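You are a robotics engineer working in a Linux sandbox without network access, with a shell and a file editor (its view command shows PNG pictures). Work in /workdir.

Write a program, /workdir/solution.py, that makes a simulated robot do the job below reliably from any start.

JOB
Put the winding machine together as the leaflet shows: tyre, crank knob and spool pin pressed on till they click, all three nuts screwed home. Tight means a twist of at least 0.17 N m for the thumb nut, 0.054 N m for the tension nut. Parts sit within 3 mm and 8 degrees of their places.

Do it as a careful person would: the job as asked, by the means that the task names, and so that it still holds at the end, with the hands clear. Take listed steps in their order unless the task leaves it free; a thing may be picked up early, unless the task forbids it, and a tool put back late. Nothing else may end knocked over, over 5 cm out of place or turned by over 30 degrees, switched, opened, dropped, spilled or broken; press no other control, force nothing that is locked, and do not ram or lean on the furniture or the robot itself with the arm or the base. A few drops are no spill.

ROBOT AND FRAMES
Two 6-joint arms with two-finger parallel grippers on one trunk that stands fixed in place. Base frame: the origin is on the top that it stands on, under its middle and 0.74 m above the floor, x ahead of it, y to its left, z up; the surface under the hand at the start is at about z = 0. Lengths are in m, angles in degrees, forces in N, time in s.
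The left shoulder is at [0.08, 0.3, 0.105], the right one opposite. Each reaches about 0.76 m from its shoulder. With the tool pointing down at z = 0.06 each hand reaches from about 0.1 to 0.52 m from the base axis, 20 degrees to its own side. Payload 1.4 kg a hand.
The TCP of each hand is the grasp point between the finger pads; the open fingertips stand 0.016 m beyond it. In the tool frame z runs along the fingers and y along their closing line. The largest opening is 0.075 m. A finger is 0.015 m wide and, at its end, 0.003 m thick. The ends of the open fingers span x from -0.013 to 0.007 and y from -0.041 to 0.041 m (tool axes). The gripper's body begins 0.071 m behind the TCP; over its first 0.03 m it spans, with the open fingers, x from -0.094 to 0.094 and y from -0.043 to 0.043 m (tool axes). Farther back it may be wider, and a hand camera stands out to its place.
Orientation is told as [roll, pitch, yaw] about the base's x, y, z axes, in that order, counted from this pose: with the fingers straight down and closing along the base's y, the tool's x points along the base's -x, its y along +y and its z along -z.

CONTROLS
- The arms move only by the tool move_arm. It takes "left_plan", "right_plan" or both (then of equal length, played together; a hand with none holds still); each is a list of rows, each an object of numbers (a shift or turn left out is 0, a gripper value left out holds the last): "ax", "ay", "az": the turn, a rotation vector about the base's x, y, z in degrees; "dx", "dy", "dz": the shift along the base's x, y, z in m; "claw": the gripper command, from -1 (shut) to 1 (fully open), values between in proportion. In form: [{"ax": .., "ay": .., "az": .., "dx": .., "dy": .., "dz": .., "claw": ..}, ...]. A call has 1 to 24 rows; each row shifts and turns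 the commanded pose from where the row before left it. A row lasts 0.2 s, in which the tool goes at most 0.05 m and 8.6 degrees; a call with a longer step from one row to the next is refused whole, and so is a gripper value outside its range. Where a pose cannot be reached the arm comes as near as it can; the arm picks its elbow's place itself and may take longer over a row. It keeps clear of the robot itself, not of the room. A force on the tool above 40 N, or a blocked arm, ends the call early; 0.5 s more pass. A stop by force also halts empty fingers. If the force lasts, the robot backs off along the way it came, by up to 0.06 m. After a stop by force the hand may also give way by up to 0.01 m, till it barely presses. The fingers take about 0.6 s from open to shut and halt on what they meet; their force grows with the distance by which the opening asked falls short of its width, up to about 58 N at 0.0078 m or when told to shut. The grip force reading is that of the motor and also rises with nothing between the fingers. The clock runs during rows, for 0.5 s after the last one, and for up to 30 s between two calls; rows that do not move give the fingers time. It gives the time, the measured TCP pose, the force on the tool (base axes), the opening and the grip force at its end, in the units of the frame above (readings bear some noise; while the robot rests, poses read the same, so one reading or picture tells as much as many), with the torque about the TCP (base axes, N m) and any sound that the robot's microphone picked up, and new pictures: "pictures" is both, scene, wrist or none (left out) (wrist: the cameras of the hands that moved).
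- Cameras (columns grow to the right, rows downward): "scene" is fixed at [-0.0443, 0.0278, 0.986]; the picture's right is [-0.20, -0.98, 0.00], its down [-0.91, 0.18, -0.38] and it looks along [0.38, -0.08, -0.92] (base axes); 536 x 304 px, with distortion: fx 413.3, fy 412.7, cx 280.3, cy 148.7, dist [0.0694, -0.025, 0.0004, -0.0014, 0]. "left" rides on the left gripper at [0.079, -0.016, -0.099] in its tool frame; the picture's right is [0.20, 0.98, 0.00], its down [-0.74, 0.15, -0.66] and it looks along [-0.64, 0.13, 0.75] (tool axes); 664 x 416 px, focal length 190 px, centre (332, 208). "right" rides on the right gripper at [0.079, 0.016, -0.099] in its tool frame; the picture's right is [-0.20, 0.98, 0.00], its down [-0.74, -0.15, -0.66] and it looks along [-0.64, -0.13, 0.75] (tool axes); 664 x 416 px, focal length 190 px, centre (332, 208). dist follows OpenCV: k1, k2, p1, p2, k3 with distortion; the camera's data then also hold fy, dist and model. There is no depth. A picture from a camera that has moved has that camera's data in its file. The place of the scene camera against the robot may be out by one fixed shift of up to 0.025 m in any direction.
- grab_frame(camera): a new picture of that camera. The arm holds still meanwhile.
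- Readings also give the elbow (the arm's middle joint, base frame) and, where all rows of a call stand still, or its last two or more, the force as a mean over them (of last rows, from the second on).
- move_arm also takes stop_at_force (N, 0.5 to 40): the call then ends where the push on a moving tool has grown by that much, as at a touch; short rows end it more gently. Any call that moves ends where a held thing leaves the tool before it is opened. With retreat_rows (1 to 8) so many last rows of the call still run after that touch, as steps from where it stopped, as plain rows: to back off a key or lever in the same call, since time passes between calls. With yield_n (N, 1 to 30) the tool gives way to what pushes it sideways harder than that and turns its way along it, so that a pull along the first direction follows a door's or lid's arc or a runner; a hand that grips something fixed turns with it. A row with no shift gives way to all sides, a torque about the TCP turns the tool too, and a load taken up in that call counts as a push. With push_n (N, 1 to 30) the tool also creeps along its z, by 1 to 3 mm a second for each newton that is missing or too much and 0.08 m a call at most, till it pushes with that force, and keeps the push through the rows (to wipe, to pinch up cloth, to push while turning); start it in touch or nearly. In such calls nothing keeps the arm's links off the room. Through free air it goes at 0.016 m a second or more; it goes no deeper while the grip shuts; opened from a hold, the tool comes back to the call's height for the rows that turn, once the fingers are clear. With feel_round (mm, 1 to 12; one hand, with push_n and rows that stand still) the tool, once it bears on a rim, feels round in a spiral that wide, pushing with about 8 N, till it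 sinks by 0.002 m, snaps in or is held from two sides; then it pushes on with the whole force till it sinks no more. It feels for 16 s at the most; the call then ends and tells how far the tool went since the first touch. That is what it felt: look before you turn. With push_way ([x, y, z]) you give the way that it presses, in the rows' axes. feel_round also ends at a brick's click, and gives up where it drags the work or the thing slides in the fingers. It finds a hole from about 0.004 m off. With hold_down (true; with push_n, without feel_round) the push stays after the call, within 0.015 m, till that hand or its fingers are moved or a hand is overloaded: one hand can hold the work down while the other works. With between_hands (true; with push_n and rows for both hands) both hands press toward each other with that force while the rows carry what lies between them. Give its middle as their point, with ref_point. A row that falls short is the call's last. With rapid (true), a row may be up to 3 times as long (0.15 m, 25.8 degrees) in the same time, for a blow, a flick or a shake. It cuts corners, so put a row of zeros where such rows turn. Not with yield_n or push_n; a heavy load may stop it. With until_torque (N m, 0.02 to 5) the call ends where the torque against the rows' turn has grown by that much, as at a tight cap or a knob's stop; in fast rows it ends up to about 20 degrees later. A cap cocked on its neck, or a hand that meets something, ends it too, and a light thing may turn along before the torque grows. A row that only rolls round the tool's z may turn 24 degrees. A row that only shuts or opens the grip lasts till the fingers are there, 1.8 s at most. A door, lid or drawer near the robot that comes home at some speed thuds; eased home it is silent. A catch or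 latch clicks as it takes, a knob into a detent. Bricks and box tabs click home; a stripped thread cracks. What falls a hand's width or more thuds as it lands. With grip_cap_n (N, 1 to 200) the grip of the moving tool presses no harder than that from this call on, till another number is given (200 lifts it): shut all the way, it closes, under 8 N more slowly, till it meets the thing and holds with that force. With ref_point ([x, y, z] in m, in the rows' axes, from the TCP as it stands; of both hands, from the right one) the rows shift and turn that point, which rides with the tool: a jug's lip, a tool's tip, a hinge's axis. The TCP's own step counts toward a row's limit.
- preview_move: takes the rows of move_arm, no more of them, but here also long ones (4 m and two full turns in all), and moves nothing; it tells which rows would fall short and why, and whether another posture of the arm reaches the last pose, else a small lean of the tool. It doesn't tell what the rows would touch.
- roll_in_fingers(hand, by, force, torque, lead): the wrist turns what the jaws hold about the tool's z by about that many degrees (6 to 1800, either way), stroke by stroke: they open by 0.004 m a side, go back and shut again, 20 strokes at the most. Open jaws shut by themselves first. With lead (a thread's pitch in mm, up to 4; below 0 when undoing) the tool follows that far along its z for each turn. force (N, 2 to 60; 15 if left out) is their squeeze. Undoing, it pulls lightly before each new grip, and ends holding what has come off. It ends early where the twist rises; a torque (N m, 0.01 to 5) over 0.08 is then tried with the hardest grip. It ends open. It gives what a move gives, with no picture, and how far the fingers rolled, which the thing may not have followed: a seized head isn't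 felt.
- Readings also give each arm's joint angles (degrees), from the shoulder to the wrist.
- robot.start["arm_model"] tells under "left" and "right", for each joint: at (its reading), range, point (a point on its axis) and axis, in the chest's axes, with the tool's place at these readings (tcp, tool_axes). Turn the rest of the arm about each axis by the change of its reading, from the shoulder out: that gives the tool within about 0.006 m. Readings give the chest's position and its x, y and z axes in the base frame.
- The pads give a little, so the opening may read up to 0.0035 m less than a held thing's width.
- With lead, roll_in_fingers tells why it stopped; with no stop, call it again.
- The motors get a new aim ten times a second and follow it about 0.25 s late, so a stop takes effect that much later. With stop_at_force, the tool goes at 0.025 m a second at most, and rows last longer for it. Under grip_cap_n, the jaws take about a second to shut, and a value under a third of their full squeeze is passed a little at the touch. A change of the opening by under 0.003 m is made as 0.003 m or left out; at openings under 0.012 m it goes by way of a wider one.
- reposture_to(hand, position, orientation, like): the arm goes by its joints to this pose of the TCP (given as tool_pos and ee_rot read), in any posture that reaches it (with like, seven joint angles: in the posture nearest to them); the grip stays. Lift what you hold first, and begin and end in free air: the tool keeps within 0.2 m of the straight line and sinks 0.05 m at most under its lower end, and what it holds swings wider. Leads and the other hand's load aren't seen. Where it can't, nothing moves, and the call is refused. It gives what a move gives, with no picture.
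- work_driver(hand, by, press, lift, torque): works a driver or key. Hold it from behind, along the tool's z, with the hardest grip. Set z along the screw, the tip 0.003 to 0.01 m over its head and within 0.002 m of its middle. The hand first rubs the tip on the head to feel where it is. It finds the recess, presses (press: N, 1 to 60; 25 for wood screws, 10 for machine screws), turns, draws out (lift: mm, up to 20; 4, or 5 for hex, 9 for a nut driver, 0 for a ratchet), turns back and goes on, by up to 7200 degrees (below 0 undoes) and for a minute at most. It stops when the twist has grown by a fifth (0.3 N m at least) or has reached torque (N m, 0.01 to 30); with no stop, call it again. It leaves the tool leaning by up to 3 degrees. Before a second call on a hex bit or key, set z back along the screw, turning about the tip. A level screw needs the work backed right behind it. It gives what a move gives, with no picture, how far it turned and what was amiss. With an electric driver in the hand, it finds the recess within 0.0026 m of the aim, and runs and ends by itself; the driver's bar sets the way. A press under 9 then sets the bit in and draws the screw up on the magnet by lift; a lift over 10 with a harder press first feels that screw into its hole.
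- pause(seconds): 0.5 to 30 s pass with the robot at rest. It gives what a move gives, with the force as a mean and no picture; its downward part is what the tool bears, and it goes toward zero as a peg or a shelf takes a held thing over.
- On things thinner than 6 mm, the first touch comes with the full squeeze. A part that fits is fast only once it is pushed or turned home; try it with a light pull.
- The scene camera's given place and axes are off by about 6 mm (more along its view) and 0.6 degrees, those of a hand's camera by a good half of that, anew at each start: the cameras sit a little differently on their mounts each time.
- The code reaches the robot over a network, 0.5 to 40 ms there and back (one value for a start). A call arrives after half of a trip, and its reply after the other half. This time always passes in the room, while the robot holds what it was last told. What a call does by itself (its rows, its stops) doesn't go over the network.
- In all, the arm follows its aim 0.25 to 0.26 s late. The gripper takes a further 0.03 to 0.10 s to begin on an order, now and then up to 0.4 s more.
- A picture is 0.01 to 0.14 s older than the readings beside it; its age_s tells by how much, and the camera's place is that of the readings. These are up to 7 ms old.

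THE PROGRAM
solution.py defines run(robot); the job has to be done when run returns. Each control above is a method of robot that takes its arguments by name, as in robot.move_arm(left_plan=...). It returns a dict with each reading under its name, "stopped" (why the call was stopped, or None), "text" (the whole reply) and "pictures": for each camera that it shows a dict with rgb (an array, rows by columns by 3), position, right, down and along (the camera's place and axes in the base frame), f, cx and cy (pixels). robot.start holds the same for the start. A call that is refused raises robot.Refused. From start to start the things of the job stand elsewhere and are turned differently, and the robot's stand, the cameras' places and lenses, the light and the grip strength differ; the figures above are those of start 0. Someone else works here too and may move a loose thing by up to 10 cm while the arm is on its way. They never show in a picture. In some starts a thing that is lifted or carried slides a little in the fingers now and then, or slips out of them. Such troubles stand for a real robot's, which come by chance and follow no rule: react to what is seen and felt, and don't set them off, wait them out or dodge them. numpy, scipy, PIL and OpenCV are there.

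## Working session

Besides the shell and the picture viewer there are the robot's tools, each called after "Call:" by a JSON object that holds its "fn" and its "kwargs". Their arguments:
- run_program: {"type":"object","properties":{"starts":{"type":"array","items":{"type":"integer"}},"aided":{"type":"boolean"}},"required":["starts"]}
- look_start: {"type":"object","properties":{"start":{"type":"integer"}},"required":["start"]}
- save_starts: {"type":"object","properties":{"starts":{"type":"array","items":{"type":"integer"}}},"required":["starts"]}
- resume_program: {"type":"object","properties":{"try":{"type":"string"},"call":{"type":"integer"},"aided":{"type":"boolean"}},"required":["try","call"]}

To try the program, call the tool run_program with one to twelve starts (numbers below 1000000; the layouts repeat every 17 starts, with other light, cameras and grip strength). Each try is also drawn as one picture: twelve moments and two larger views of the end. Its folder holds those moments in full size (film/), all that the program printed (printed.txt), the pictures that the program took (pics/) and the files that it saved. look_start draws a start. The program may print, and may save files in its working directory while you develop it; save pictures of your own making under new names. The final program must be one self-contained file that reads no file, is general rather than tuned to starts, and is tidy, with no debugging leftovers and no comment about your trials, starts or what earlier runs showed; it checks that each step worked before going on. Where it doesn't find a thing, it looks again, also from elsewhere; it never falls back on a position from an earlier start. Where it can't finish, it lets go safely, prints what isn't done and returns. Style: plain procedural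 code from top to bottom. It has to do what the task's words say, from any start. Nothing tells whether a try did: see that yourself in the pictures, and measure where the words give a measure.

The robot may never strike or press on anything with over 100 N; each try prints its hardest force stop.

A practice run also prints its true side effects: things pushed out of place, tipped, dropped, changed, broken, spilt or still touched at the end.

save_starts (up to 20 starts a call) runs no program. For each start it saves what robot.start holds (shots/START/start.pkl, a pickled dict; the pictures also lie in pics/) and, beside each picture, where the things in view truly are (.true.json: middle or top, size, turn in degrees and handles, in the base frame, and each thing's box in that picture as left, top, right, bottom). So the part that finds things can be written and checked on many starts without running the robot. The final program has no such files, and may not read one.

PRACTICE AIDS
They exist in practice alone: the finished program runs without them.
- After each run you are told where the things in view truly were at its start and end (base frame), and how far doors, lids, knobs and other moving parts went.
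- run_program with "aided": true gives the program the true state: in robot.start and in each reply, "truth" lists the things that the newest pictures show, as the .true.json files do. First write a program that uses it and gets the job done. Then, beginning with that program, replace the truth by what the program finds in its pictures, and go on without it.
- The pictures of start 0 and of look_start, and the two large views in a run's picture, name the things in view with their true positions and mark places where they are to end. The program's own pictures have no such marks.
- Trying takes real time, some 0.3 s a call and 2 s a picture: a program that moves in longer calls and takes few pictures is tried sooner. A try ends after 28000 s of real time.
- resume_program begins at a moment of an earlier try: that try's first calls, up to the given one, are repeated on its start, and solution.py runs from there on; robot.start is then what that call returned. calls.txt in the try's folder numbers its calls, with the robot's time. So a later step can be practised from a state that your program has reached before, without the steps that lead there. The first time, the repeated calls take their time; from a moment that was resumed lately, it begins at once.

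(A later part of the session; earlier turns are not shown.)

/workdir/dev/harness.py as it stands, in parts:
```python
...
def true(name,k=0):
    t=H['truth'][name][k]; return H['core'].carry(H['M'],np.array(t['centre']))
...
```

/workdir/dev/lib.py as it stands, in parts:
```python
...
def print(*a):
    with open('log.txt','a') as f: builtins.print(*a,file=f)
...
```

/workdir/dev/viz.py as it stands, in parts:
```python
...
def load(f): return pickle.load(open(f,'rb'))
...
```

```bash
cd /workdir; cat src/p7_find.py src/p8_plan.py; cat dev/harness.py; cat solution.py
```

```text
TILE = 60
KEYED = ('bar', 'crank')
REVERSIBLE = ('tyre', 'spacer', 'disc', 'bobbin', 'spool')
ON_STANDS = ('bar', 'disc')
USUAL_TILTS = {'tension nut': (35,), 'thumb nut': (35,), 'spacer': (30, 60, 90), 'knob': (70, 90), 'spool pin': (80, 100)}
FALLEN_TILTS = (25, 50, 75, 90, 105, 140, 180)
SURVEY_STATIONS = [(-80, 0.18, 0.13, 70), (-70, 0.18, 0.13, 0), (-35, 0.18, 0.13, 0), (0, 0.18, 0.13, 0), (10, 0.18, 0.13, -70), (35, 0.18, 0.13, 0),
                   (25, 0.28, 0.13, 0), (0, 0.28, 0.13, 0), (-25, 0.28, 0.13, 0), (-50, 0.28, 0.13, 0),
                   (-35, 0.36, 0.115, 0), (-15, 0.36, 0.115, 0), (0, 0.36, 0.115, 0), (15, 0.36, 0.115, 0)]


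def middle_of(body):
    return (body['edges'][:, :3].min(0) + body['edges'][:, :3].max(0)) / 2


def filling(body):
    """Points spread through a body."""
    points = middle_of(body) + grid(*np.ptp(body['edges'][:, :3], axis=0) / 2 / MM, 2.3)
    return points[depth_in(body, points) > 0]


FILLINGS = {name: filling(body) for name, body in BODIES.items()}


def place_of(name, T):
    return carry(T, middle_of(BODIES[name]))


def tilt_of(T):
    return np.degrees(np.arccos(np.clip(T[2, 2], -1, 1)))


def levelled(T):
    """T turned by the least angle that makes its axis upright."""
    return frame(T[:3, 3], turn(unit(cross(T[:3, 2], Z)), tilt_of(T)) @ T[:3, :3])


def ground_blend(shots, images, height):
    """One map of the ground from an image of each shot, the nearer shots counting more."""
    total, weights = 0, 1e-9
    for shot, image in zip(shots, images):
        values, seen = ground_map(shot, image, height)
        weight = cv2.erode(np.float32(seen), np.ones((3, 3))) * (0.25 / np.linalg.norm(GROUND - shot['pose'][:3, 3], axis=2)) ** 6
        total, weights = total + weight * values, weights + weight
    return total / weights, weights > 0.1


def nearest_shots(shots, place, count):
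    """The shots that show a place best."""
    around = place * [1, 1, 0] + grid(15, 15, 0, 15) + 10 * MM * Z
    worth = [unscreened(shot, around).mean() ** 2 / np.linalg.norm(place - shot['pose'][:3, 3]) for shot in shots]
    return [shots[k] for k in np.argsort(worth)[::-1][:count] if worth[k] > max(1.5, 0.55 * max(worth))]


def find_tray(shots, side):
    """The grey tray on one side of the base, as (body, pose); None if there is none."""
    warmth, seen = ground_blend(shots, [(s['image'][..., 0] - s['image'][..., 2]) / (s['image'].sum(2) + 30) for s in shots], TRAY_FLOOR)
    near = seen & (GROUND[..., 0] > 0.1) & (GROUND[..., 0] < 0.5) & (side * (GROUND[..., 1] - cell['places'][-1][1, 3]) > 0.05)
    threshold = np.mean(np.percentile(warmth[near], [8, 70]))
    fits = []
    for body in TRAYS:
        rough, merit = spot_rectangle(near * np.where(warmth < threshold, 1, -0.5), body['edges'][:, :2].max(0) / MM - 5)
        views = [(shot, body, np.eye(4), shot['hand']) for shot in nearest_shots(shots, rough[:3, 3], 5)]
        if merit > 0.3 and views:
            pose, _, found = settle(views, rough, spread_of((5, 5, 1), (0.2, 0.2, 3)), (5, 3, 2, 1.5), wobble=spread_of(1, 0.2))
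            fits.append((found, body, pose))
    if not fits:
        return None
    _, body, pose = max(fits, key=lambda fit: fit[0])
    return body, frame(pose[:3, 3] * [1, 1, 0], turn(Z, yaw_of(pose)))


def floor_at(places):
    """The height of whatever surface lies at each place."""
    height = np.zeros(len(places))
    for body, T in cell['trays']:
        height[(abs(carry(inv(T), places)[:, :2]) < body['edges'][:, :2].max(0) - 3 * MM).all(1)] = TRAY_FLOOR * MM
    height[(abs(carry(inv(cell['places'][-1]), places)[:, :2]) < np.array(DECK_OUTLINE[2]) * MM).all(1)] = DECK * MM
    return height


def colour_match(shot, name, points):
    """How like a part's colour the shot is at each point (0 to 1): by brightness, red to green and green to blue."""
    if 'light' not in shot:
        shot['light'] = np.median(shot['image'][::6, ::6]) + 8
    colour = sample(shot['image'], pixels(shot, points)[None])[0] + 8
    traits = np.log(np.c_[colour.mean(1) / shot['light'], colour[:, :2] / colour[:, 1:]])
    usual, scatter = COLOURS[name]
    return np.exp(-0.5 * np.sum(((traits - usual) / scatter) ** 2, 1))


def likeness(shots, name, T, screens=()):
    """How well shots bear out a part at a pose, by its edges and its colour."""
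    scores, counts, matches = 0, 30, []
    for shot in shots:
        score, count = agreement(shot, BODIES[name], T, shot['hand'] + list(screens), grid(1, 1, 0, 0.5))
        points = carry(T, FILLINGS[name][::1 + len(FILLINGS[name]) // 150])
        points = points[unscreened(shot, points)]
        scores, counts = scores + score.max(), counts + count
        matches += list(colour_match(shot, name, points)) if len(points) else []
    return scores / counts * min(1, 2 * np.mean(matches or [0]))


def attitudes(name, tilts):
    """A part's poses at these tilts and all bearings, its middle over the origin and its lowest point level with it."""
    body = BODIES[name]
    points = body['edges'][:, :3] - middle_of(body)
    for tilt in tilts:
        lean = turn(X if name in KEYED else Y, tilt)
        leant = points @ lean.T
        swing = np.hypot(*leant[:, :2].T).max() * (1 if name in KEYED else np.sin(np.radians(tilt)))
        span = 180 if name == 'bar' or name in REVERSIBLE and tilt == 90 else 360
        for yaw in np.linspace(0, span, int(np.radians(span) * swing / (5 * MM)) + 1, endpoint=False):
            yield frame(-leant[:, 2].min() * Z, turn(Z, yaw) @ lean) @ frame(-middle_of(body))


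def softened(shots):
    return [dict(shot, edges=cv2.GaussianBlur(shot['edges'], (0, 0), 0.9)) for shot in shots]


def tiles_round(shots, middle, reach):
    """Square patches of ground round a place, each with the shots that show it best."""
    soft = softened(shots)
    tiles = [(place, nearest_shots(soft, place, 2)) for place in middle * [1, 1, 0] + grid(*reach, 0, TILE)]
    return [tile for tile in tiles if tile[1]]


def scan(tiles, name, tilts, reach=TILE / 2):
    """The poses on the tiles that suit a part's edges best, the likeliest first."""
    body, poses, results = BODIES[name], list(attitudes(name, tilts)), []
    for place, shots in tiles:
        shifts = grid(reach, reach, 0, 2)
        shifts[:, 2] = floor_at(place + shifts)
        shifts = np.vstack([shifts, shifts + 7 * MM * Z]) if name in ON_STANDS else shifts
        colour = np.mean([np.maximum(*[colour_match(shot, name, place + shifts + z * MM * Z) for z in (3, 9)]) for shot in shots], 0)
        if np.sum(colour > 0.3) < 6:
            continue
        merits = []
        for T in poses:
            scores = [agreement(shot, body, frame(place) @ T, shot['hand'], shifts, 90) for shot in shots]
            merits.append(sum(score for score, _ in scores) / (sum(count for _, count in scores) + 30))
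        merits = np.array(merits) * np.minimum(1, 0.6 + colour)
        for _ in range(2):
            k, i = np.unravel_index(merits.argmax(), merits.shape)
            results.append((merits[k, i], place + shifts[i], frame(place + shifts[i]) @ poses[k]))
            merits[:, np.linalg.norm(shifts - shifts[i], axis=1) < 14 * MM] = -1
    kept = []
    for result in sorted(results, key=lambda result: -result[0]):
        if all(np.linalg.norm(result[1] - other[1]) > 14 * MM for other in kept):
            kept.append(result)
    return [T for _, _, T in kept]


def examine(shots, name, rough):
    """Fits a part to the shots from a rough pose; gives how well they bear it out, and the pose."""
    body = BODIES[name]
    rims = [tray for tray in cell['trays'] if by_rim(tray, place_of(name, rough))]
    views = [(shot, body, np.eye(4), shot['hand'] + rims) for shot in shots]
    centre = frame(middle_of(body))
    centred = [(shot, body, inv(centre), screens) for shot, _, _, screens in views]
    starts = [rough]
    if name in KEYED or name in ('knob', 'spool pin') and tilt_of(rough) > 60:
        starts.append(nudged(rough, np.r_[0, 0, 0, 0, 0, np.pi], place_of(name, rough)))
    if name == 'wheel':
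        starts = [rough @ frame(R=turn(Z, yaw)) for yaw in (0, 22, 45, 67)]
    fits = []
    for T in starts:
        if name == 'bar':
            T = settle(views, T, spread_of(3, (0, 0, 3)), (2.5, 2, 1.5), wobble=spread_of(0.6, 0.2))[0]
            T = search(views, [T], grid(24, 0, 0, 0.8) @ T[:3, :3].T)[0]
        free = settle(centred, T @ centre, spread_of(3, 10), (2.5, 2, 1.5, 1, 1), wobble=spread_of(0.6, 0.2))[0]
        fits.append((1 if rims or tilt_of(free) > 65 else 0.75, free @ inv(centre)))
        if tilt_of(free) < 20 or tilt_of(T) < 1:
            level = T if tilt_of(T) < 1 else levelled(free) @ inv(centre)
            fits.append((1.1, settle(views, level, spread_of(2, (0, 0, 8)), (2, 1.5, 1, 1), wobble=spread_of(0.6, 0.2))[0]))
    return max(((favour * likeness(shots, name, T, rims), T) for favour, T in fits), key=lambda fit: fit[0])


def by_rim(tray, place):
    return abs((abs(carry(inv(tray[1]), place)[:2]) - tray[0]['edges'][:, :2].max(0)).max()) < 25 * MM


def sightings_of(shots, tiles, name, tilts, most):
    """The places on the tiles where a part may lie, level or at these tilts; the likeliest first."""
    options = []
    for rough in scan(tiles, name, (0,))[:most] + (scan(tiles, name, tilts)[:most] if tilts else []):
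        merit, T = examine(nearest_shots(shots, place_of(name, rough), 3), name, rough)
        options.append(dict(name=name, pose=T, merit=merit, place=place_of(name, T)))
    return sorted(options, key=lambda option: -option['merit'])


def identify(shots, tiles, names):
    """Tells which of the named parts lie where on the tiles: a list of things, each with its name and pose."""
    options = [option for name in dict.fromkeys(names)
               for option in sightings_of(shots, tiles, name, USUAL_TILTS.get(name), 2 if name in ('bar', 'wheel') else 5)
               if floor_at(option['place'][None])[0] < DECK * MM]
    spots = []
    for option in sorted(options, key=lambda option: -option['merit']):
        option['spot'] = next((k for k, spot in enumerate(spots) if np.linalg.norm((spot - option['place'])[:2]) < 12 * MM), len(spots))
        spots += [option['place']] * (option['spot'] == len(spots))
    merits, best = np.zeros((len(names), len(spots))), {}
    for option in sorted(options, key=lambda option: option['merit']):
        merits[np.array(names) == option['name'], option['spot']] = option['merit']
        best[option['name'], option['spot']] = option
    cell['options'] = options  #D
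    return [best[names[row], spot] for row, spot in zip(*linear_sum_assignment(-merits)) if merits[row, spot] > 0.15]


def survey(arm):
    """Shots of all the ground in front of an arm."""
    shots = []
    for bearing, radius, height, aside in SURVEY_STATIONS:
        travel(arm, pointing(polar(arm, bearing, radius, height), arm['side'] * (bearing + aside)), width=0)
        shots.append(look(arm))
    return shots
TIP = 16.5
# Each grip's width, its height over the part's foot and its depth in the fingers (mm), and its force.
GRIPS = {'spindle': (11.9, 26, 8, 30), 'tyre': (25.7, 5.5, 3.5, 6), 'wheel': (17.7, 28, 10, 45), 'spacer': (15.3, 14, 6, 25),
         'bar': (30, 4, 3.5, 55), 'thumb nut': (23.8, 9.3, 5, 25), 'disc': (26, 3, 4, 25), 'tension nut': (21.2, 9.3, 5, 25),
         'crank': (19.2, 4.5, 3.5, 40), 'knob': (16.6, 18, 6, 50), 'spool pin': (19.8, 7, 5, 50), 'bobbin': (20, 6, 5.5, 15),
         'spool': (27.8, 8, 6.5, 20), 'shaft': (5.9, 26, 6, 30), 'crank pin': (6, 14.5, 4.5, 40)}
HAND = shape(loft((-130, box(-45, 45, -94, 94)), (-71, box(-45, 45, -94, 94)), step=40),
             loft((-130, box(45, 93, -40, 40)), (-85, box(45, 93, -40, 40)), step=40))
HAND_CORNERS = np.vstack([grid(45, 90, 0, 45) - 71 * MM * Z, np.array([(91, -36, -85), (91, 36, -85), (100, -36, -125), (100, 36, -125)]) * MM])
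FINGER_CORNERS = np.array([(x, y, z) for z, far, near, _, thick in FINGER_SECTIONS[1:] for x in (far, (far + near) / 2, near)
                           for y in (0, thick)]) * MM
LEAN_LIMITS = -55, 45


def placed(*but):
    return [thing for thing in cell['things'] if thing['pose'] is not None and not any(thing is other for other in but)]


def solids(*but):
    """All that is known to stand on the table, as (body, pose)."""
    return [(BASE, cell['places'][-1])] + cell['trays'] + cell['stands'] + [(BODIES[thing['name']], thing['pose']) for thing in placed(*but)]


def outline_points(bodies):
    return np.vstack([carry(T, body['edges'][:, :3]) for body, T in bodies])


def clutter(place, *but):
    """Points on and under all that stands near a place."""
    points = outline_points(solids(*but))
    points = points[np.linalg.norm((points - place)[:, :2], axis=1) < 0.14]
    points = (points[:, None] - np.arange(0, 0.09, 0.005)[:, None] * Z).reshape(-1, 3)
    points = points[points[:, 2] > 2 * MM]
    return points[np.unique(np.round(points / (2 * MM)).astype(int) @ [1, 2000, 4000000], return_index=True)[1]]


def finger_points(tool, width):
    return np.vstack([carry(tool, (FINGER_CORNERS + Y * width / 2) * [1, side, 1]) for side in (1, -1)])


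def in_bounds(tool, width):
    """Whether the hand stays above the floor, and where it is low, close to the trays."""
    tips, corners = finger_points(tool, width), carry(tool, HAND_CORNERS)
    if (tips[:, 2] - floor_at(tips)).min() < 0 or (corners[:, 2] - floor_at(corners)).min() < 5 * MM:
        return False
    rims = outline_points(cell['trays'])
    beyond = corners[:, 0] - 0.4 * corners[:, 2] > rims[:, 0].max() + 0.035
    aside = (corners[:, 2] < 0.12) & ((corners[:, 1] > rims[:, 1].max() + 0.085) | (corners[:, 1] < rims[:, 1].min() - 0.15))
    return not (beyond | aside).any()


def clearance(cloud, tool, width, opening):
    """How far (mm) the hand stays from the points while its fingers go between a width and an opening."""
    local = carry(inv(tool), cloud)
    high = local[local[:, 2] < -60 * MM]
    gap = abs(local[:, 1])
    local[:, 1] = np.where(gap < width / 2 + 1.5 * MM, gap - width / 2, np.maximum(1.5 * MM, gap - opening / 2))
    near = local[(local[:, 2] < 22 * MM) & (local[:, 1] < 30 * MM) & (abs(local[:, 0] + 25 * MM) < 40 * MM)]
    return -max(depth_in(FINGERS[1], near).max(initial=-1), depth_in(HAND, high).max(initial=-1) + 4 * MM) / MM


def with_level_y(T):
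    """The pose of a round part, spun about its axis so that its y is level."""
    return frame(T[:3, 3], turn(Z, np.degrees(np.arctan2(T[1, 2], T[0, 2]))) @ turn(Y, tilt_of(T)))


def grasps(arm, thing):
    """All the ways to hold a thing with the fingers more or less down, the cheapest first."""
    name, T = thing['name'], thing['pose']
    poses = [T] + [T @ frame(2 * middle_of(BODIES[name]), turn(Y, 180))] * int(name in REVERSIBLE and tilt_of(T) > 45)
    grips = ['shaft'] if name == 'spool pin' and tilt_of(T) > 30 else [name] + ['crank pin'] * (name == 'crank')
    ahead, ways = bearing_from(arm, T[:3, 3]), []
    for grip, pose in product(grips, poses if name in KEYED else map(with_level_y, poses)):
        _, height, bite, _ = GRIPS[grip]
        point = np.array([CRANK_THROW * (grip == 'crank pin'), 0, height]) * MM
        for spin, lean in product(range(0, 360, 180 if grip in KEYED else 15), range(-180, 180, 5)):
            spun = pose @ frame(R=turn(Z, spin))
            R = spun[:3, :3] @ turn(Y, -lean) @ DOWN
            slant, sideways = np.degrees(np.arccos(np.clip(-R[2, 2], -1, 1))), abs(np.degrees(np.arcsin(np.clip(R[2, 1], -1, 1))))
            roll = wrapped(np.degrees(np.arctan2(-R[0, 1], R[1, 1])) - ahead)
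            if slant < 57 and sideways < 35 and abs(roll) < 135:
                direct = lean == 0 and grip == name and tilt_of(pose) < 10
                cost = 1.5 * (not direct) + 2 * (not LEAN_LIMITS[0] <= lean <= LEAN_LIMITS[1]) + slant / 80 + sideways / 20 + abs(roll) / 300
                ways += [dict(cost=cost + 0.4 * less, grip=grip, point=point, direct=direct, pose=pose if name in KEYED else spun, lean=lean,
                              tool=frame(carry(pose, point), R) @ frame((0, 0, (bite - less - TIP) * MM)))
                         for less in (0, 1, 2.2, 3.5) if bite - less > 2.2]
    return sorted(ways, key=lambda way: way['cost'])


def plan_grasp(arm, thing, seat):
    """The best way to take a thing, and whether it can go from there straight to its seat; None if there is no way."""
    name = thing['name']
    points = outline_points([(BODIES[name], thing['pose'])])
    above = (points[:, 2] - floor_at(points)).min()
    rise = np.clip(above - 7 * MM * (name in ON_STANDS and above > 3.5 * MM), -4 * MM, 4 * MM)
    around, best, most = clutter(points.mean(0), thing) + rise * Z, None, -np.inf
    for way in grasps(arm, thing):
        tool, width = way['tool'], GRIPS[way['grip']][0] * MM
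        if 4.5 - way['cost'] <= most:
            break
        if not in_bounds(raised(tool, -rise / MM), width + 8 * MM):
            continue
        cloud = np.vstack([around, points[abs(carry(inv(tool), points)[:, 1]) > width / 2 + 1.5 * MM]])
        room, opening = max((min(clearance(cloud, tool, width, width + 2 * gap * MM), gap / 2 + 1), width + 2 * gap * MM) for gap in (3, 4.5, 7))
        merit = room - way['cost'] - 3 * (room < 0.5)
        if merit > most and room > -0.6 and reachable(arm, tool) and posture(arm, raised(tool, 20))[1] < 8:
            if way['direct'] and name in KEYED:
                way['direct'] = all(reachable(arm, raised(T @ inv(way['pose']) @ tool, 25)) for T in (seat, frame(seat[:3, 3], cell['places'][-1][:3, :3])))
                merit -= 1.45 * (not way['direct'])
            if merit > most:
                best, most = dict(way, opening=opening), merit
                best.update(room=room, rise=rise)  #D
    return best


def free_spots(arm, near):
    """Places within easy reach with room round them, the best first."""
    rims = outline_points(cell['trays'])
    spots = np.array([polar(arm, bearing, radius, 0) for bearing in range(-60, 31, 3) for radius in np.arange(0.23, 0.35, 0.015)])
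    spots = spots[(spots[:, 1] < rims[:, 1].max()) & (spots[:, 1] > rims[:, 1].min()) & (floor_at(spots) < DECK * MM)]
    spots[:, 2] = floor_at(spots)
    points = outline_points(solids())[::2, :2]
    room = np.array([np.linalg.norm(points - spot[:2], axis=1).min() for spot in spots])
    worth = np.minimum(room, 0.05) - 0.04 * np.linalg.norm(spots - near, axis=1) - 0.1 * abs(radius_from(arm, spots) - 0.28)
    chosen = []
    for spot in spots[np.argsort(-worth)][:120]:
        chosen += [spot] * all(np.linalg.norm(spot - other) > 0.03 for other in chosen)
    return chosen[:5]


def plan_rest(arm, thing):
    """Where to set the load down: upright if the hand can lean so far, else lying so that it can next time. Gives (pose, tool)."""
    name, held, width = thing['name'], thing['held'], arm['width']
    lying = 99 if name in ('spool pin', 'spindle') else 90
    spots = free_spots(arm, tool_now(arm)[:3, 3])
    for tilts in ((0,), (lying, -lying)):
        best = -np.inf, None
        for spot in spots:
            cloud = clutter(spot)
            for tilt, roll in [(tilt, roll) for tilt in tilts for roll in range(-105, 106, 15)]:
                R = turn(Z, bearing_from(arm, spot) + roll) @ turn(Y, tilt)
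                pose = frame(spot, R) @ frame(-middle_of(BODIES[name]))
                points = outline_points([(BODIES[name], pose)])
                pose, points = raised(pose, (spot[2] - points[:, 2].min()) / MM), points + Z * (spot[2] - points[:, 2].min())
                tool = pose @ inv(held)
                awkward = abs(abs(roll) - 90) / 30 if name in KEYED else 3 * max(0, R[:2, 2] @ unit(spot[:2] - arm['points'][0][:2]) + 0.3)
                merit = 6 - awkward * (name in KEYED or tilt != 0) - abs(roll) / 200
                if merit > best[0] and tool[2, 2] < -0.5 and in_bounds(raised(tool, 1.5), width + 12 * MM):
                    apart = np.linalg.norm(points[::8, None, :2] - cloud[::3, :2], axis=2).min(initial=1) / MM
                    room = min(6, clearance(cloud, tool, width, width + 14 * MM), apart - 6)
                    if room > 1 and merit + room - 6 > best[0] and reachable(arm, tool) and posture(arm, raised(tool, 25))[1] < 5:
                        best = merit + room - 6, (pose, tool)
            if best[0] > 5:
                break
        if best[1] is not None:
            return best[1]
    return None


def tool_for(seat, held, yaw):
    """The tool's pose that puts a round load upright on a seat, the camera looking toward the yaw."""
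    load = pointing((0, 0, 0), yaw) @ held
    return frame(seat[:3, 3], levelled(load)[:3, :3]) @ inv(held)


def plan_yaw(arm, thing, seat, lift, rolls=range(-90, 91, 10)):
    """The yaw at which the hand has most room at a seat, and sees it best; None if the seat is out of reach."""
    cloud, ahead = clutter(seat[:3, 3], thing), bearing_from(arm, seat[:3, 3])
    wide = cloud[np.linalg.norm((cloud - seat[:3, 3])[:, :2], axis=1) > arm['width'] / 2 + 2 * MM]
    others = solids(thing)
    worth = []
    for roll in rolls:
        tool = tool_for(seat, thing['held'], ahead + roll)
        eye, top = (raised(tool, lift) @ camera_on_tool(arm))[:3, 3], raised(seat, lift - 5)[:3, 3] + 12 * MM * unit(tool[:3, 0])
        screened = any(hidden(body, carry(inv(T), top[None]), carry(inv(T), eye))[0] for body, T in others)
        worth.append((min(clearance(wide, tool, arm['width'], arm['width'] + 10 * MM), 8) - abs(roll) / 60 - 3 * screened, ahead + roll))
    for _, yaw in sorted(worth, reverse=True):
        tool = tool_for(seat, thing['held'], yaw)
        if posture(arm, raised(tool, lift))[1] < 3 and reachable(arm, tool):
            return yaw
    return None
import os; os.environ['OMP_NUM_THREADS']=os.environ['OPENBLAS_NUM_THREADS']='1'
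import builtins,pickle,time,numpy as np,cv2,traceback,sys
cv2.setNumThreads(1)
np.set_printoptions(precision=1,suppress=True,linewidth=200)
H=dict(n=0,calls=0,truth={},time=0)
def log(*a):
    with open('log.txt','a') as f: builtins.print(*a,file=f)
def note_truth(r):
    T={}
    for t in r.get('truth') or []: T.setdefault(t['name'],[]).append(t)
    for k,v in T.items():
        old=[o for o in H['truth'].get(k,[]) if len(v)==1 and k in('spacer','thumb nut','tension disc') and np.linalg.norm(np.subtract(o['centre'],v[0]['centre']))>0.012]
        H['truth'][k]=v+old[:1]
    if T: H['last']=T
class Proxy:
    def __init__(s,robot): s.r=robot; s.start=robot.start; note_truth(s.start)
    def __getattr__(s,name):
        f=getattr(s.r,name)
        def call(**kw):
            r=f(**kw)
            if name=='preview_move': return r
            H['calls']+=1; note_truth(r)
            if name=='grab_frame': return r
            if 'time' not in r: log('  #%d'%H['calls'],name,r['text'][:300]); return r
            H['time']=r['time']
            hs=[h for h in('left','right') if h+'_plan' in kw or kw.get('hand')==h] or ['left','right']
            opt={k:v for k,v in kw.items() if not k.endswith('_plan') and k!='hand'}
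            ex=[l for l in r['text'].split('\n') if l and not l.startswith(('time','left_','right_','chest','left joints','right joints','pictures','truth','truly'))]
            for h in hs:
                rows=kw.get(h+'_plan',[]); d=np.array([[w.get(k,0) for k in('dx','dy','dz')] for w in rows]).reshape(-1,3).sum(0)*1e3
                cl=[(w['claw']+1)*37.5 for w in rows if 'claw' in w]
                log('  #%d t%.1f %s %s n%d d%s%s %s-> p%s F%s T%s w%.1f g%.0f'%(H['calls'],r['time'],h[0],name if name!='move_arm' else '',len(rows),d,' c%.0f'%cl[-1] if cl else '',opt or '',np.array(r[h+'_tool_pos'])*1e3,np.array(r[h+'_force']).round().astype(int),r[h+'_ft_torque'],r[h+'_width']*1e3,r[h+'_gripper_force']),r['stopped'] or '',' | '.join(ex)[:500])
            return r
        return call
def hook(core):
    "save every shot's picture and pose"
    core.print=log; orig=core.shot_from
    def shot_from(arm,picture):
        sh=orig(arm,picture); sh['n']=H['n']; os.makedirs('sh',exist_ok=True)
        cv2.imwrite('sh/%03d.png'%H['n'],picture['rgb'][...,::-1])
        pickle.dump(dict(hand=arm['hand'],q=sh['q'],tool=sh['tool'],pose=sh['pose'],width=arm['width'],truth=H.get('last'),base=list(core.cell.get('places',[])),call=H['calls'],time=H['time']),open('sh/%03d.pkl'%H['n'],'wb'))
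        log('  shot %d %s'%(H['n'],arm['hand'][0])); H['n']+=1
        return sh
    core.shot_from=shot_from
def load_shot(core,d,n):
    m=pickle.load(open('%s/sh/%03d.pkl'%(d,n),'rb')); rgb=cv2.imread('%s/sh/%03d.png'%(d,n))[...,::-1].copy()
    return dict(core.develop(dict(rgb=rgb,f=190.5,cx=332,cy=208)),**{**m,'hand':core.finger_frames(m['tool'],m['width'])+[(core.PALM,m['tool'])]},side=m['hand'],n=n)
def which(start):
    for s in range(17):
        d=pickle.load(open('/workdir/shots/%d/start.pkl'%s,'rb'))
        if np.allclose(d['left_tool_pos']+d['right_tool_pos'],list(start['left_tool_pos'])+list(start['right_tool_pos']),atol=4e-4): return s
def preload(core,robot,s):
    "offline calibration of a start; gives truth->own frame"
    arms,places,Tb=pickle.load(open('/workdir/tmp/cal%d.pkl'%s,'rb'))
    core.cell.update(robot=robot,arms=arms,places=places); core.take_readings(robot.start)
    for a in arms.values(): a['sightings']=a['sightings'][::2]
    H['M']=places[0]@core.inv(Tb); H['core']=core
def true(name,k=0):
    t=H['truth'][name][k]; return H['core'].carry(H['M'],np.array(t['centre']))
def rel(name):
    "truth of things in the base's frame"
    c=H['core']; b=H['truth']['winding machine base'][0]; Tb=c.frame(np.r_[b['centre'][:2],0],c.turn(c.Z,b['yaw']))
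    return [(c.carry(c.inv(Tb),np.array(t['centre']))*1e3,'yaw',(t['yaw']-b['yaw']+180)%360-180,'tilt',t['tilt'],t['foot_top_z']) for t in H['last'].get(name,[])]
def preload2(core,robot,s):
    "start-up calibration saved by runs 013-015"
    import glob
    arms,places,truth=pickle.load(open(sorted(glob.glob('/workdir/runs/01[345]_start%d'%s))[-1]+'/cell.pkl','rb'))
    core.cell.update(robot=robot,arms=arms,places=places); core.take_readings(robot.start)
    b=truth['winding machine base'][0]; H['truth']={**truth,**H['truth']}
    H['M']=places[0]@core.inv(core.frame(np.r_[b['centre'][:2],0],core.turn(core.Z,b['yaw']))); H['core']=core
def watchdog(seconds):
    import signal,threading
    def die():
        log('WATCHDOG'); 
        for f in sys._current_frames().values(): log(''.join(traceback.format_stack(f)[-6:]))
        os._exit(3)
    t=threading.Timer(seconds,die); t.daemon=True; t.start()
TN={'spindle':'winder spindle','tyre':'rubber tyre','wheel':'drive wheel','bar':'bearing bar','disc':'tension disc','crank':'crank arm','knob':'crank knob','bobbin':'steel bobbin','spool':'winder spool'}
def check(name,onbase=False):
    c=H.get('core'); L=(H.get('last') or {}).get(TN.get(name,name),[]); b=H['truth'].get('winding machine base')
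    if not L or not b or c is None or not c.cell['places']: return 'true?'
    Tb=c.frame(np.r_[b[0]['centre'][:2],0],c.turn(c.Z,b[0]['yaw']))
    if onbase: return 'true '+' '.join('%s y%d t%d z%s'%((c.carry(c.inv(Tb),np.array(t['centre']))*1e3)[:2].round(),(t['yaw']-b[0]['yaw']+180)%360-180,t['tilt'],[round(z*1e3) for z in t['foot_top_z']]) for t in L)
    if 'M' not in H: H['M']=c.cell['places'][-1]@c.inv(Tb)
    return 'true '+' '.join('%s t%d'%((c.carry(H['M'],np.array(t['centre']))*1e3).round(),t['tilt']) for t in L)
def attach(core,seconds):
    watchdog(seconds); hook(core); core.check=check; H['core']=core
def prestock(core,robot,s):
    "calibration and survey results saved earlier"
    preload2(core,robot,s); c=core; res=pickle.load(open('/workdir/tmp/scan%d.pkl'%s,'rb')); c.cell.update(trays=[res[h][0] for h in res],stands=[],things=[])
    for h,(tr,th) in res.items():
        A=c.cell['arms'][h]; A['load']=None; names=list(c.PARTS[h])
        for t in th: c.cell['things'].append(c.new_thing(t['name'],A,t['pose'])); names.remove(t['name'])
        c.cell['things']+=[c.new_thing(n,A,None) for n in names]
def save(core,name='cell'):
    pickle.dump({k:v for k,v in core.cell.items() if k not in('robot','reply','options')},open(name+'.pkl','wb'))
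import sys; sys.path.insert(0,'/workdir/dev')
from harness import *
import core; attach(core,560)
from core import *
JOBS={5:[0,1,14],0:[8,9,10],16:[13,15],7:[3,4,5,6,7],9:[2,11,12],11:[0,1,2,11]}
def run(robot):
    s=which(robot.start); prestock(core,Proxy(robot),s)
    try:
        if s==11: settle_base()
        elif reach_to_spare(cell['places'][-1])<0 and s in(7,5):
            slide_base(plan_base())
        for k in JOBS[s]:
            log('=====',STEPS[k][0],H['time'],time.process_time()); log('LEFT',assemble([STEPS[k]]))
            if H['time']>330: break
    except Exception: log(traceback.format_exc())
    save(core)
```

```bash
cd /workdir; grep -h -n "roll_in_fingers\|SCREW" runs/020_start0/log.txt runs/020_start7/log.txt | cut -c1-700; echo; grep -n -i "click\|thud\|crack" runs/020_start*/log.txt | cut -c1-400
```

```text
105:  #72 t97.3 l roll_in_fingers n0 d[0. 0. 0.] {'by': 1500, 'force': 20, 'torque': 0.09, 'lead': 1.5}-> p[336.7 -33.1  63.5] F[-1  1  0] T[0.01, 0.01, 0.0] w33.1 g0 the twist at the wrist rose to the torque asked for fingers rolled: 45.0 | strokes: 2 | stopped: the twist at the wrist rose to the torque asked for
106:  SCREW 6.032803129847233 time: 97.3
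193:  #134 t208.5 r roll_in_fingers n0 d[0. 0. 0.] {'by': 1500, 'force': 20, 'torque': 0.26, 'lead': 1.5}-> p[344.9   3.2  59.1] F[2 1 0] T[-0.05, 0.01, 0.04] w23.8 g17 the arm has no room for the strokes fingers rolled: 103.0 | strokes: 5 | stopped: the arm has no room for the strokes
194:  SCREW -2.3174274630254414 time: 208.5
207:  #135 t263.7 r roll_in_fingers n0 d[0. 0. 0.] {'by': 1500, 'force': 20, 'torque': 0.26, 'lead': 1.5}-> p[352.   -3.1  34. ] F[1 0 0] T[-0.07, 0.07, 0.01] w0.0 g0 the grip shut on nothing fingers rolled: 1.0 | strokes: 1 | stopped: the grip shut on nothing
208:  SCREW -26.215362014295874 time: 263.7
221:  #136 t265.8 r roll_in_fingers n0 d[0. 0. 0.] {'by': 1500, 'force': 20, 'torque': 0.26, 'lead': 1.5}-> p[352.   -3.1  34. ] F[1 1 1] T[-0.04, 0.0, 0.0] w0.0 g0 the jaws are shut, and hold nothing fingers rolled: 0.0 | strokes: 0 | stopped: the jaws are shut, and hold nothing
222:  SCREW -26.215362014295874 time: 265.8
235:  #137 t267.8 r roll_in_fingers n0 d[0. 0. 0.] {'by': 1500, 'force': 20, 'torque': 0.26, 'lead': 1.5}-> p[352.   -3.1  33.9] F[0 1 0] T[-0.06, 0.02, 0.01] w0.0 g0 the jaws are shut, and hold nothing fingers rolled: 0.0 | strokes: 0 | stopped: the jaws are shut, and hold nothing
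236:  SCREW -26.339900754183386 time: 267.8
```

```bash
cd /workdir; ls runs/020_start7; cat runs/020_start7/calls.txt | tail -30 | cut -c1-300; cat runs/020_start7/printed.txt | tail -30 | cut -c1-300
```

```text
calls.txt
film
film.png
log.txt
pics
printed.txt
sh
solution.py
217 332.6 s grab_frame
218 336.3 s move_arm
219 338.6 s move_arm
220 338.6 s grab_frame
221 341.0 s move_arm
222 341.1 s grab_frame
223 342.6 s move_arm
224 342.7 s grab_frame
225 344.2 s move_arm
226 344.3 s grab_frame
227 346.7 s move_arm
228 346.7 s grab_frame
229 349.9 s move_arm
230 349.9 s grab_frame
231 351.2 s move_arm
232 351.2 s grab_frame
233 352.6 s move_arm
234 352.7 s grab_frame
235 354.0 s move_arm
236 354.1 s grab_frame
237 355.4 s move_arm
238 355.5 s grab_frame
239 356.7 s move_arm
240 356.7 s grab_frame
241 357.9 s move_arm
242 357.9 s grab_frame
243 359.1 s move_arm
244 359.1 s grab_frame
245 360.4 s move_arm
246 360.4 s grab_frame
```

```bash
cd /workdir; sed -n 88,125p runs/020_start0/log.txt | cut -c1-330; echo ------; sed -n 178,208p runs/020_start7/log.txt | cut -c1-330; echo; sed -n 236,256p runs/020_start7/log.txt | cut -c1-330
```

```text
  #60 t70.6 l  n1 d[0. 0. 0.] c0 {'grip_cap_n': 25}-> p[403.3 208.7  27. ] F[ 1 -1  1] T[0.04, -0.01, 0.0] w21.1 g22  
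  #61 t71.6 l  n2 d[ 0.6  0.1 21.9] -> p[401.5 208.8  44.2] F[-6  2 -2] T[-0.02, -0.07, 0.0] w21.1 g22  
  shot 15 l
  HELD merit 0.55 found 0.70 [-0.6  0.1 20.9] axis [-0.8  0.1]
  #63 t74.5 l  n11 d[ -67.5 -243.7   35.9] -> p[335.3 -36.2  85.4] F[-8  9 -3] T[-0.06, 0.0, 0.04] w21.1 g22  
  #64 t75.2 l  n1 d[ -2.1   1.2 -13. ] -> p[333.7 -34.9  71.5] F[-7  8 -4] T[-0.04, -0.01, 0.06] w21.1 g22  
  shot 16 l
  HELD merit 0.46 found 0.61 [-0.7  0.1 21. ] axis [-1.3  0. ]
  base found 0.70 [1.3 0.6 1.3 0.2 0.3 0.2]
  #66 t76.1 l  n1 d[0.9 0.8 0.2] -> p[334.5 -35.3  71.6] F[ 3 -4  1] T[-0.02, 0.0, 0.04] w21.1 g22  
  #67 t76.8 l  n1 d[0.3 1.  0.4] -> p[334.  -33.9  69.2] F[ 7 -8  2] T[0.0, 0.02, 0.05] w21.1 g22  
  #68 t77.6 l  n1 d[ 1.  -0.3  3.5] -> p[334.6 -33.5  71. ] F[0 1 0] T[0.0, 0.01, 0.0] w21.1 g22  
  #69 t78.3 l  n1 d[ 0.6 -0.6  2.3] -> p[335.4 -34.8  74.9] F[ 6 -7  2] T[0.02, 0.03, -0.02] w21.1 g22  
  #70 t79.1 l  n1 d[-0.3  0.8 -1.4] -> p[335.4 -33.6  74.8] F[ 1 -1  0] T[0.03, -0.01, 0.06] w21.1 g22  
TRY tension nut (0, 0) start [ 0.1  0.2  1.3 -0.8 -0.6  0. ]
  #71 t81.0 l  n7 d[0. 0. 0.] {'push_n': 5, 'push_way': [-0.025711034552075202, 0.007884345957881522, -0.9996383244909522]}-> p[335.6 -34.7  63.2] F[ 3 -4  4] T[0.15, 0.03, 0.0] w20.9 g22  
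  pushed to 5.2 (want < 11.6) [ 0.6 -0.8  5.1 -1.4 -1.   0. ]
  #72 t97.3 l roll_in_fingers n0 d[0. 0. 0.] {'by': 1500, 'force': 20, 'torque': 0.09, 'lead': 1.5}-> p[336.7 -33.1  63.5] F[-1  1  0] T[0.01, 0.01, 0.0] w33.1 g0 the twist at the wrist rose to the torque asked for fingers rolled: 45.0 | strokes: 2 | stopped: the twist at the wrist rose to the torque asked for
  SCREW 6.032803129847233 time: 97.3
left_tool_pos: [0.3367, -0.0331, 0.0635]
left_ee_rot: [-0.7, -0.7, -120.8]
left_force: [-0.9, 1.3, -0.5]
left_mean force: [-0.63, 1.13, -0.5]
left_ft_torque: [0.01, 0.01, 0.0]
left_width: 0.0331
left_gripper_force: 0.0
left_joint angles: [55.2, 42.7, 0.0, 59.9, 77.8, 89.1, -65.6]
left_elbow: [0.1731, 0.137, 0.299]
right_tool_pos: [0.2811, -0.3738, 0.1604]
right_ee_rot: [-1.5, -2.7, -17. true [-45.  37.] y98 t0 z[40, 54]
  #73 t98.3 l  n1 d[0. 0. 0.] c39 -> p[336.7 -33.4  63.8] F[0 1 0] T[0.02, -0.05, -0.02] w39.2 g0  
  #74 t99.2 l  n2 d[ 0.5 -0.1 22. ] -> p[337.5 -33.1  86.6] F[-3  2 -1] T[-0.05, -0.06, 0.0] w39.2 g0  
  shot 17 l
  base found 0.75 [ 0.6 -0.3  0.5 -0.2  0.1  0.2]
SEEN tension nut merit 0.63 [0. 0. 6.] true [-45.  37.] y98 t0 z[40, 54]
LEFT ['tension nut']
------
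  shot 28 r
  HELD merit 0.57 found 0.71 [-1.  -0.  19.3] axis [0.1 0.1]
  #125 t166.3 r  n11 d[ 24.1 311.2  41.9] -> p[346.4   8.6  88.2] F[-5 -6 -4] T[0.02, -0.04, 0.02] w23.5 g22  
  #126 t167.0 r  n1 d[-1.1  0.9 -9.8] -> p[345.5  10.3  79.5] F[-7 -8 -3] T[0.0, -0.05, 0.03] w23.5 g23  
  shot 29 r
  HELD merit 0.44 found 0.60 [-0.7 -0.2 19.1] axis [-0.9 -0.2]
  base found 0.17 [ 0.5  4.8 -0.2 -0.3  0.   0.3]
  #128 t167.9 r  n1 d[-0.5 -0.7 -2.4] -> p[344.8   9.6  71.8] F[8 7 2] T[-0.01, 0.02, 0.02] w23.5 g22  
  #129 t168.8 r  n1 d[ 0.6 -0.   5.8] -> p[345.5   9.7  79.9] F[8 9 2] T[0.01, 0.06, 0.0] w23.5 g22  
  #130 t169.5 r  n1 d[ 0.  -0.3 -2.3] -> p[345.    9.4  79. ] F[-3 -3 -2] T[0.01, 0.0, 0.01] w23.5 g23  
  #131 t170.4 r  n1 d[ 0.4 -0.1 -1.7] -> p[345.9   9.5  78.9] F[6 6 3] T[-0.04, 0.02, -0.06] w23.5 g23  
  #132 t171.1 r  n1 d[-0.3 -0.1 -1.3] -> p[345.9   9.1  78.4] F[-1 -2 -1] T[0.05, 0.02, 0.01] w23.5 g23  
TRY thumb nut (0, 0) start [ 0.4 -0.1  1.3 -0.  -0.2 -0.1]
  #133 t173.1 r  n7 d[0. 0. 0.] {'push_n': 5, 'push_way': [-0.012547711349835879, -0.0025592608744241583, -0.9999179991997633]}-> p[345.8   9.7  63.5] F[3 4 4] T[0.0, 0.07, 0.0] w23.5 g22  
  pushed to 1.0 (want < 12.0) [ 0.5  0.3  0.9  0.  -0.2 -0.1]
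  #134 t208.5 r roll_in_fingers n0 d[0. 0. 0.] {'by': 1500, 'force': 20, 'torque': 0.26, 'lead': 1.5}-> p[344.9   3.2  59.1] F[2 1 0] T[-0.05, 0.01, 0.04] w23.8 g17 the arm has no room for the strokes fingers rolled: 103.0 | strokes: 5 | stopped: the arm has no room for the strokes
  SCREW -2.3174274630254414 time: 208.5
left_tool_pos: [0.2744, 0.376, 0.1602]
left_ee_rot: [1.6, -1.2, 18.8]
left_force: [-0.3, -0.1, -0.3]
left_ft_torque: [-0.01, -0.02, -0.05]
left_width: 0.0751
left_gripper_force: 0.1
left_joint angles: [-18.4, -0.8, 0.0, 97.2, 82.4, 91.6, 0.4]
left_elbow: [0.076, 0.305, 0.3692]
right_tool_pos: [0.3449, 0.0032, 0.0591]
right_ee_rot: [0.1, -0.4, -76.1]
right_force: [1.7, 1.2, 0.5]
right_f true [-87.   6.] y-26 t0 z[42, 56] [ 93. 333.] y176 t0 z[6, 20]
  #135 t263.7 r roll_in_fingers n0 d[0. 0. 0.] {'by': 1500, 'force': 20, 'torque': 0.26, 'lead': 1.5}-> p[352.   -3.1  34. ] F[1 0 0] T[-0.07, 0.07, 0.01] w0.0 g0 the grip shut on nothing fingers rolled: 1.0 | strokes: 1 | stopped: the grip shut on nothing
  SCREW -26.215362014295874 time: 263.7

  SCREW -26.339900754183386 time: 267.8
left_tool_pos: [0.2744, 0.376, 0.1602]
left_ee_rot: [1.6, -1.2, 18.8]
left_force: [-0.1, 0.4, 0.5]
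left_mean force: [-0.27, 0.05, -0.03]
left_ft_torque: [0.0, 0.01, 0.01]
left_width: 0.0751
left_gripper_force: 0.1
left_joint angles: [-18.4, -0.8, 0.0, 97.2, 82.4, 91.6, 0.4]
left_elbow: [0.076, 0.305, 0.3692]
right_tool_pos: [0.352, -0.0031, 0.0339]
right_ee_rot: [0.1, -0.7, -77.2]
righ true [-78.  -7.] y-12 t0 z[42, 56] [ 93. 333.] y176 t0 z[6, 20]
  #138 t268.7 r  n1 d[0. 0. 0.] c6 -> p[352.   -3.1  33.9] F[0 0 1] T[-0.05, 0.02, -0.03] w6.1 g0  
  #139 t269.7 r  n2 d[ 0.3  0.  22. ] -> p[351.9  -3.5  51.2] F[ 0 -1 -1] T[0.03, -0.01, 0.0] w6.1 g0  
  shot 30 r
  base found 0.13 [-1.   2.1  0.2 -0.2  0.2  0.1]
SEEN thumb nut merit 0.05 [ 0.4 -0.4  7.6] true [-78.  -8.] y-12 t0 z[42, 56] [ 93. 333.] y176 t0 z[6, 20]
  #141 t275.2 r  n24 d[-18.5  -3.9  43.4] c60 -> p[334.8  -5.1  97.3] F[ 0 -1  0] T[-0.01, 0.02, -0.06] w60.3 g0  
  #142 t275.9 r  n1 d[-0.8 -0.2  0.1] -> p[333.3  -5.5  97.2] F[4 6 2] T[-0.01, 0.03, -0.07] w60.3 g0  
  shot 31 r
```

```bash
cd /workdir; grep -n "TRY tyre" -B6 -A28 runs/020_start11/log.txt | cut -c1-300 | head -60; grep -n "TRY tyre" -A14 runs/020_start5/log.txt | cut -c1-300 | head -30
```

```text
110-  #77 t99.8 l  n9 d[ 111.8 -221.3   56.3] -> p[228.9 -26.9  94.8] F[-5  8 -3] T[-0.11, -0.05, 0.07] w24.9 g7  
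111-  #78 t100.5 l  n1 d[-2.5  0.9 -7.9] -> p[227.  -26.9  90.4] F[-1  0  0] T[0.05, -0.01, -0.02] w24.9 g8  
112-  #79 t101.3 l  n1 d[-0.7  1.1 -3.9] -> p[225.5 -25.6  85.5] F[2 0 2] T[0.08, 0.04, 0.0] w24.9 g7  
113-  shot 24 l
114-  HELD merit 0.63 found 0.72 [-0.7  0.2 18.9] axis [ 1.  -0.2]
115-  base found 0.72 [-1.   0.4  0.7  0.1 -0.  -0. ]
116:TRY tyre (0, 0) start [ 0.3  0.2 -0.5 -0.  -0.  -0.2]
117-  #81 t105.7 l  n19 d[0. 0. 0.] {'push_n': 5, 'push_way': [-0.014857669682797187, -0.01509809144074855, -0.9997756234708084]}-> p[225.7 -27.3  37. ] F[ 1 -2  5] T[-0.01, 0.0, 0.0] w24.9 g7  
118-  pushed to -2.0 (want < 17.0) [ 1.3 -0.8 -2.  -0.4 -0.2 -0.2]
119-  #82 t106.4 l  n1 d[0. 0. 0.] c33 -> p[224.9 -25.9  32.6] F[0 1 1] T[0.04, 0.04, -0.02] w32.9 g0  
120-  #83 t107.1 l  n1 d[-0.  -0.6 18. ] -> p[224.9 -25.3  42.3] F[ 2 -3  0] T[-0.08, 0.01, 0.0] w32.9 g0  
121-  #84 t108.3 l  n1 d[0. 0. 0.] c18 -> p[224.6 -26.5  44.6] F[0 0 0] T[-0.03, 0.0, -0.04] w24.9 g4  
122-  #85 t109.0 l  n1 d[ 0.5 -0.5  5.6] -> p[225.2 -25.6  48.9] F[-1  1 -3] T[-0.05, -0.03, -0.02] w24.9 g4  
123-  #86 t110.5 l  n1 d[ 0.1 -1.   1.4] -> p[228.6 -25.3  50.4] F[0 0 0] T[-0.03, 0.02, 0.02] w18.4 g0 stopped in row 1 (left hand): the held thing left the tool; the commanded pose is now the measured one stopped in row 1 (left hand): the held thing left the tool; the commanded pose is now the mea
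124-  #87 t113.4 l  n12 d[0. 0. 0.] {'push_n': 14, 'push_way': [-0.014821514212661157, -0.015221343767065017, -0.9997742912329605]}-> p[227.7 -26.6  44.9] F[ 2 -4 11] T[0.05, 0.09, -0.01] w18.8 g3  
125-  PRESS 14 7.297355158592477 False true [-26. -22.] y-100 t11 z[16, 32]
126-  #88 t116.4 l  n12 d[0. 0. 0.] {'push_n': 22, 'push_way': [-0.014841572251309259, -0.015251150423176445, -0.9997735394297446]}-> p[227.4 -26.3  42.5] F[ 0 -2 19] T[0.07, 0.15, -0.03] w19.4 g5  
127-  PRESS 22 4.936480988587789 False true [-26. -22.] y-101 t11 z[15, 31]
128-  #89 t119.3 l  n12 d[0. 0. 0.] {'push_n': 30, 'push_way': [-0.014837944880885842, -0.015261285101676493, -0.999773438619349]}-> p[226.8 -25.1  39.8] F[ 1  0 30] T[-0.02, 0.31, -0.01] w19.4 g5  
129-  PRESS 30 2.2385114982705225 False true [-26. -22.] y-101 t10 z[15, 30]
130-  #90 t120.0 l  n1 d[0.1 0.1 8. ] -> p[227.1 -26.8  41.2] F[ 0  2 26] T[0.03, 0.27, -0.02] w19.4 g5  
131-  #91 t121.0 l  n1 d[0. 0. 0.] c35 -> p[232.9 -23.9  41.8] F[ 1  2 27] T[-0.01, 0.42, -0.05] w35.0 g0  
132-  #92 t121.9 l  n2 d[ 0.3  0.3 22. ] -> p[233.1 -23.7  42.7] F[-1  6 14] T[-0.11, 0.17, -0.05] w35.2 g0  
133-  shot 25 l
134-  base found 0.59 [-3.4 -0.6 -1.9  0.3  0.3 -0.1]
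135-SEEN tyre merit 0.59 [-0.4  0.4  1.6] true [-26. -22.] y-100 t9 z[15, 30]
136-LEFT ['tyre']
137-===== wheel 121.9 4.49409546
138-  #94 t125.7 l  n16 d[ 34.  406.  117.1] -> p[260.8 380.2 123.4] F[4 0 1] T[0.03, -0.06, -0.08] w35.3 g0  
139-  #95 t127.7 r  n7 d[ 55.3 173.1 -81.3] c60 -> p[ 342.6 -200.9   88.3] F[0 0 0] T[-0.01, 0.03, 0.0] w60.0 g0  
140-  shot 26 r
141-  #97 t130.7 r  n12 d[-3.   4.4 -5.8] -> p[ 337.7 -197.9   77.4] F[-2  0 -1] T[-0.05, -0.08, -0.04] w60.0 g0  
142-  shot 27 r
143-LOOK wheel [(np.float64(0.64), array([ 327. , -208.5,   27.9]), 0)] true [ 326. -212.   29.] t0
144-  #99 t133.8 r  n11 d[1.8 2.7 2.7] c45 -> p[ 339.9 -192.2   83.3] F[4 1 2] T[-0.03, 0.1, 0.04] w45.0 g0  
84:TRY tyre (0, 0) start [-0.1 -0.3  0.6 -0.3  0.1  0. ]
85-  #61 t78.7 l  n19 d[0. 0. 0.] {'push_n': 5, 'push_way': [-0.0136400369922089, 0.0011446957215764172, -0.9999063151428519]}-> p[233.4 -48.1  40.7] F[ 1 -4  4] T[0.04, 0.02, -0.04] w25.0 g5  
86-  pushed to 0.4 (want < 17.0) [-0.5 -1.1  0.4 -1.1 -0.4 -0.1]
87-  #62 t79.8 l  n1 d[0. 0. 0.] c33 -> p[233.5 -47.3  41.1] F[0 1 0] T[0.0, 0.0, -0.02] w32.9 g0  
88-  #63 t80.5 l  n1 d[ 0.7  0.5 11.8] -> p[232.7 -46.5  45.7] F[-4  9 -1] T[-0.09, 0.01, 0.04] w32.9 g0  
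89-  #64 t82.0 l  n1 d[0. 0. 0.] c18 -> p[234.1 -46.6  46.5] F[ 0 -2  1] T[0.02, 0.02, 0.02] w17.3 g0  
90-  #65 t82.8 l  n1 d[ 0.7 -0.2  4.2] -> p[234.  -46.1  50.2] F[-1  2 -2] T[-0.02, 0.01, -0.02] w17.3 g0  
91-  #66 t85.7 l  n12 d[0. 0. 0.] {'push_n': 14, 'push_way': [-0.013327098532867203, 0.0005593226787573285, -0.9999110338439297]}-> p[234.2 -47.8  44.5] F[-2  3 12] T[0.05, 0.01, -0.03] w17.3 g0  
92-  PRESS 14 7.8216575293425095 False true [  0. -32.] y-132 t1 z[17, 27]
93-  #67 t88.6 l  n12 d[0. 0. 0.] {'push_n': 22, 'push_way': [-0.01327705040612274, 0.00046333435387529585, -0.9999117487327519]}-> p[234.3 -47.9  42.9] F[ 1 -2 21] T[0.23, 0.09, 0.02] w17.7 g2  heard: snap
94-  PRESS 22 6.075981665110753 False true [  0. -32.] y-132 t1 z[16, 26]
95-  #68 t91.5 l  n12 d[0. 0. 0.] {'push_n': 30, 'push_way': [-0.013265626162783942, 0.00043353372919578627, -0.9999119137259116]}-> p[233.2 -46.7  40.3] F[ 0  0 29] T[0.27, 0.08, -0.01] w17.7 g2  
96-  PRESS 30 3.4520695400820216 False true [  0. -32.] y-132 t1 z[16, 26]
97-  #69 t92.2 l  n1 d[ 0.1 -0.   8. ] -> p[233.4 -48.3  41.8] F[-1  2 25] T[0.27, 0.08, -0.02] w17.7 g2  
98-  #70 t93.9 l  n1 d[0. 0. 0.] c35 -> p[233.5 -47.3  46.2] F[ 1 -1  1] T[0.05, 0.01, -0.02] w35.4 g0  left hand out of reach, approached as far as the arm can: row 1 (row 1: the arm can't take that pose from this posture; short by 0.0 m and 3.0 degrees)
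```

```bash
cd /workdir; grep -h -o "heard: [a-z ,]*" runs/0*/log.txt | sort | uniq -c; grep -n -B3 "roll_in" runs/020_start0/calls.txt | cut -c1-200; head -3 runs/020_start0/calls.txt; python - <<'E'
import json,glob
d=json.load(open(glob.glob('/workdir/shots/0/pics/*scene.true.json')[0])) if glob.glob('/workdir/shots/0/pics/*scene.true.json') else None
print(glob.glob('/workdir/shots/0/*')); 
L=d if isinstance(d,list) else d.get('things',d)
for t in L:
    if 'nut' in t['name'] or 'base' in t['name'] or 'tyre' in t['name']: print(t)
E
```

```text
      1 heard: snap
80-80 78.3 s move_arm
81-81 79.1 s move_arm
82-82 81.0 s move_arm
83:83 97.3 s roll_in_fingers
1 1.4 s move_arm
2 2.9 s move_arm
3 3.0 s grab_frame
['/workdir/shots/0/start.pkl', '/workdir/shots/0/pics']
{'name': 'winding machine base', 'centre': [0.291, 0.002, 0.027], 'size': [0.204, 0.132, 0.053], 'yaw': 171.0, 'tilt': 0, 'foot_top_z': [0.0, 0.053], 'box': [239, 141, 294, 223]}
{'name': 'rubber tyre', 'centre': [0.29, 0.225, 0.011], 'size': [0.026, 0.026, 0.01], 'yaw': -76.0, 'tilt': 0, 'foot_top_z': [0.006, 0.016], 'box': [169, 192, 181, 204]}
{'name': 'thumb nut', 'centre': [0.313, -0.301, 0.013], 'size': [0.025, 0.025, 0.014], 'yaw': 9.0, 'tilt': 0, 'foot_top_z': [0.006, 0.02], 'box': [377, 145, 387, 156]}
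{'name': 'thumb nut', 'centre': [0.342, -0.263, 0.013], 'size': [0.025, 0.025, 0.014], 'yaw': 164.0, 'tilt': 0, 'foot_top_z': [0.006, 0.02], 'box': [359, 137, 369, 148]}
{'name': 'tension nut', 'centre': [0.403, 0.208, 0.013], 'size': [0.022, 0.022, 0.014], 'yaw': -9.0, 'tilt': 0, 'foot_top_z': [0.006, 0.02], 'box': [173, 149, 182, 159]}
```

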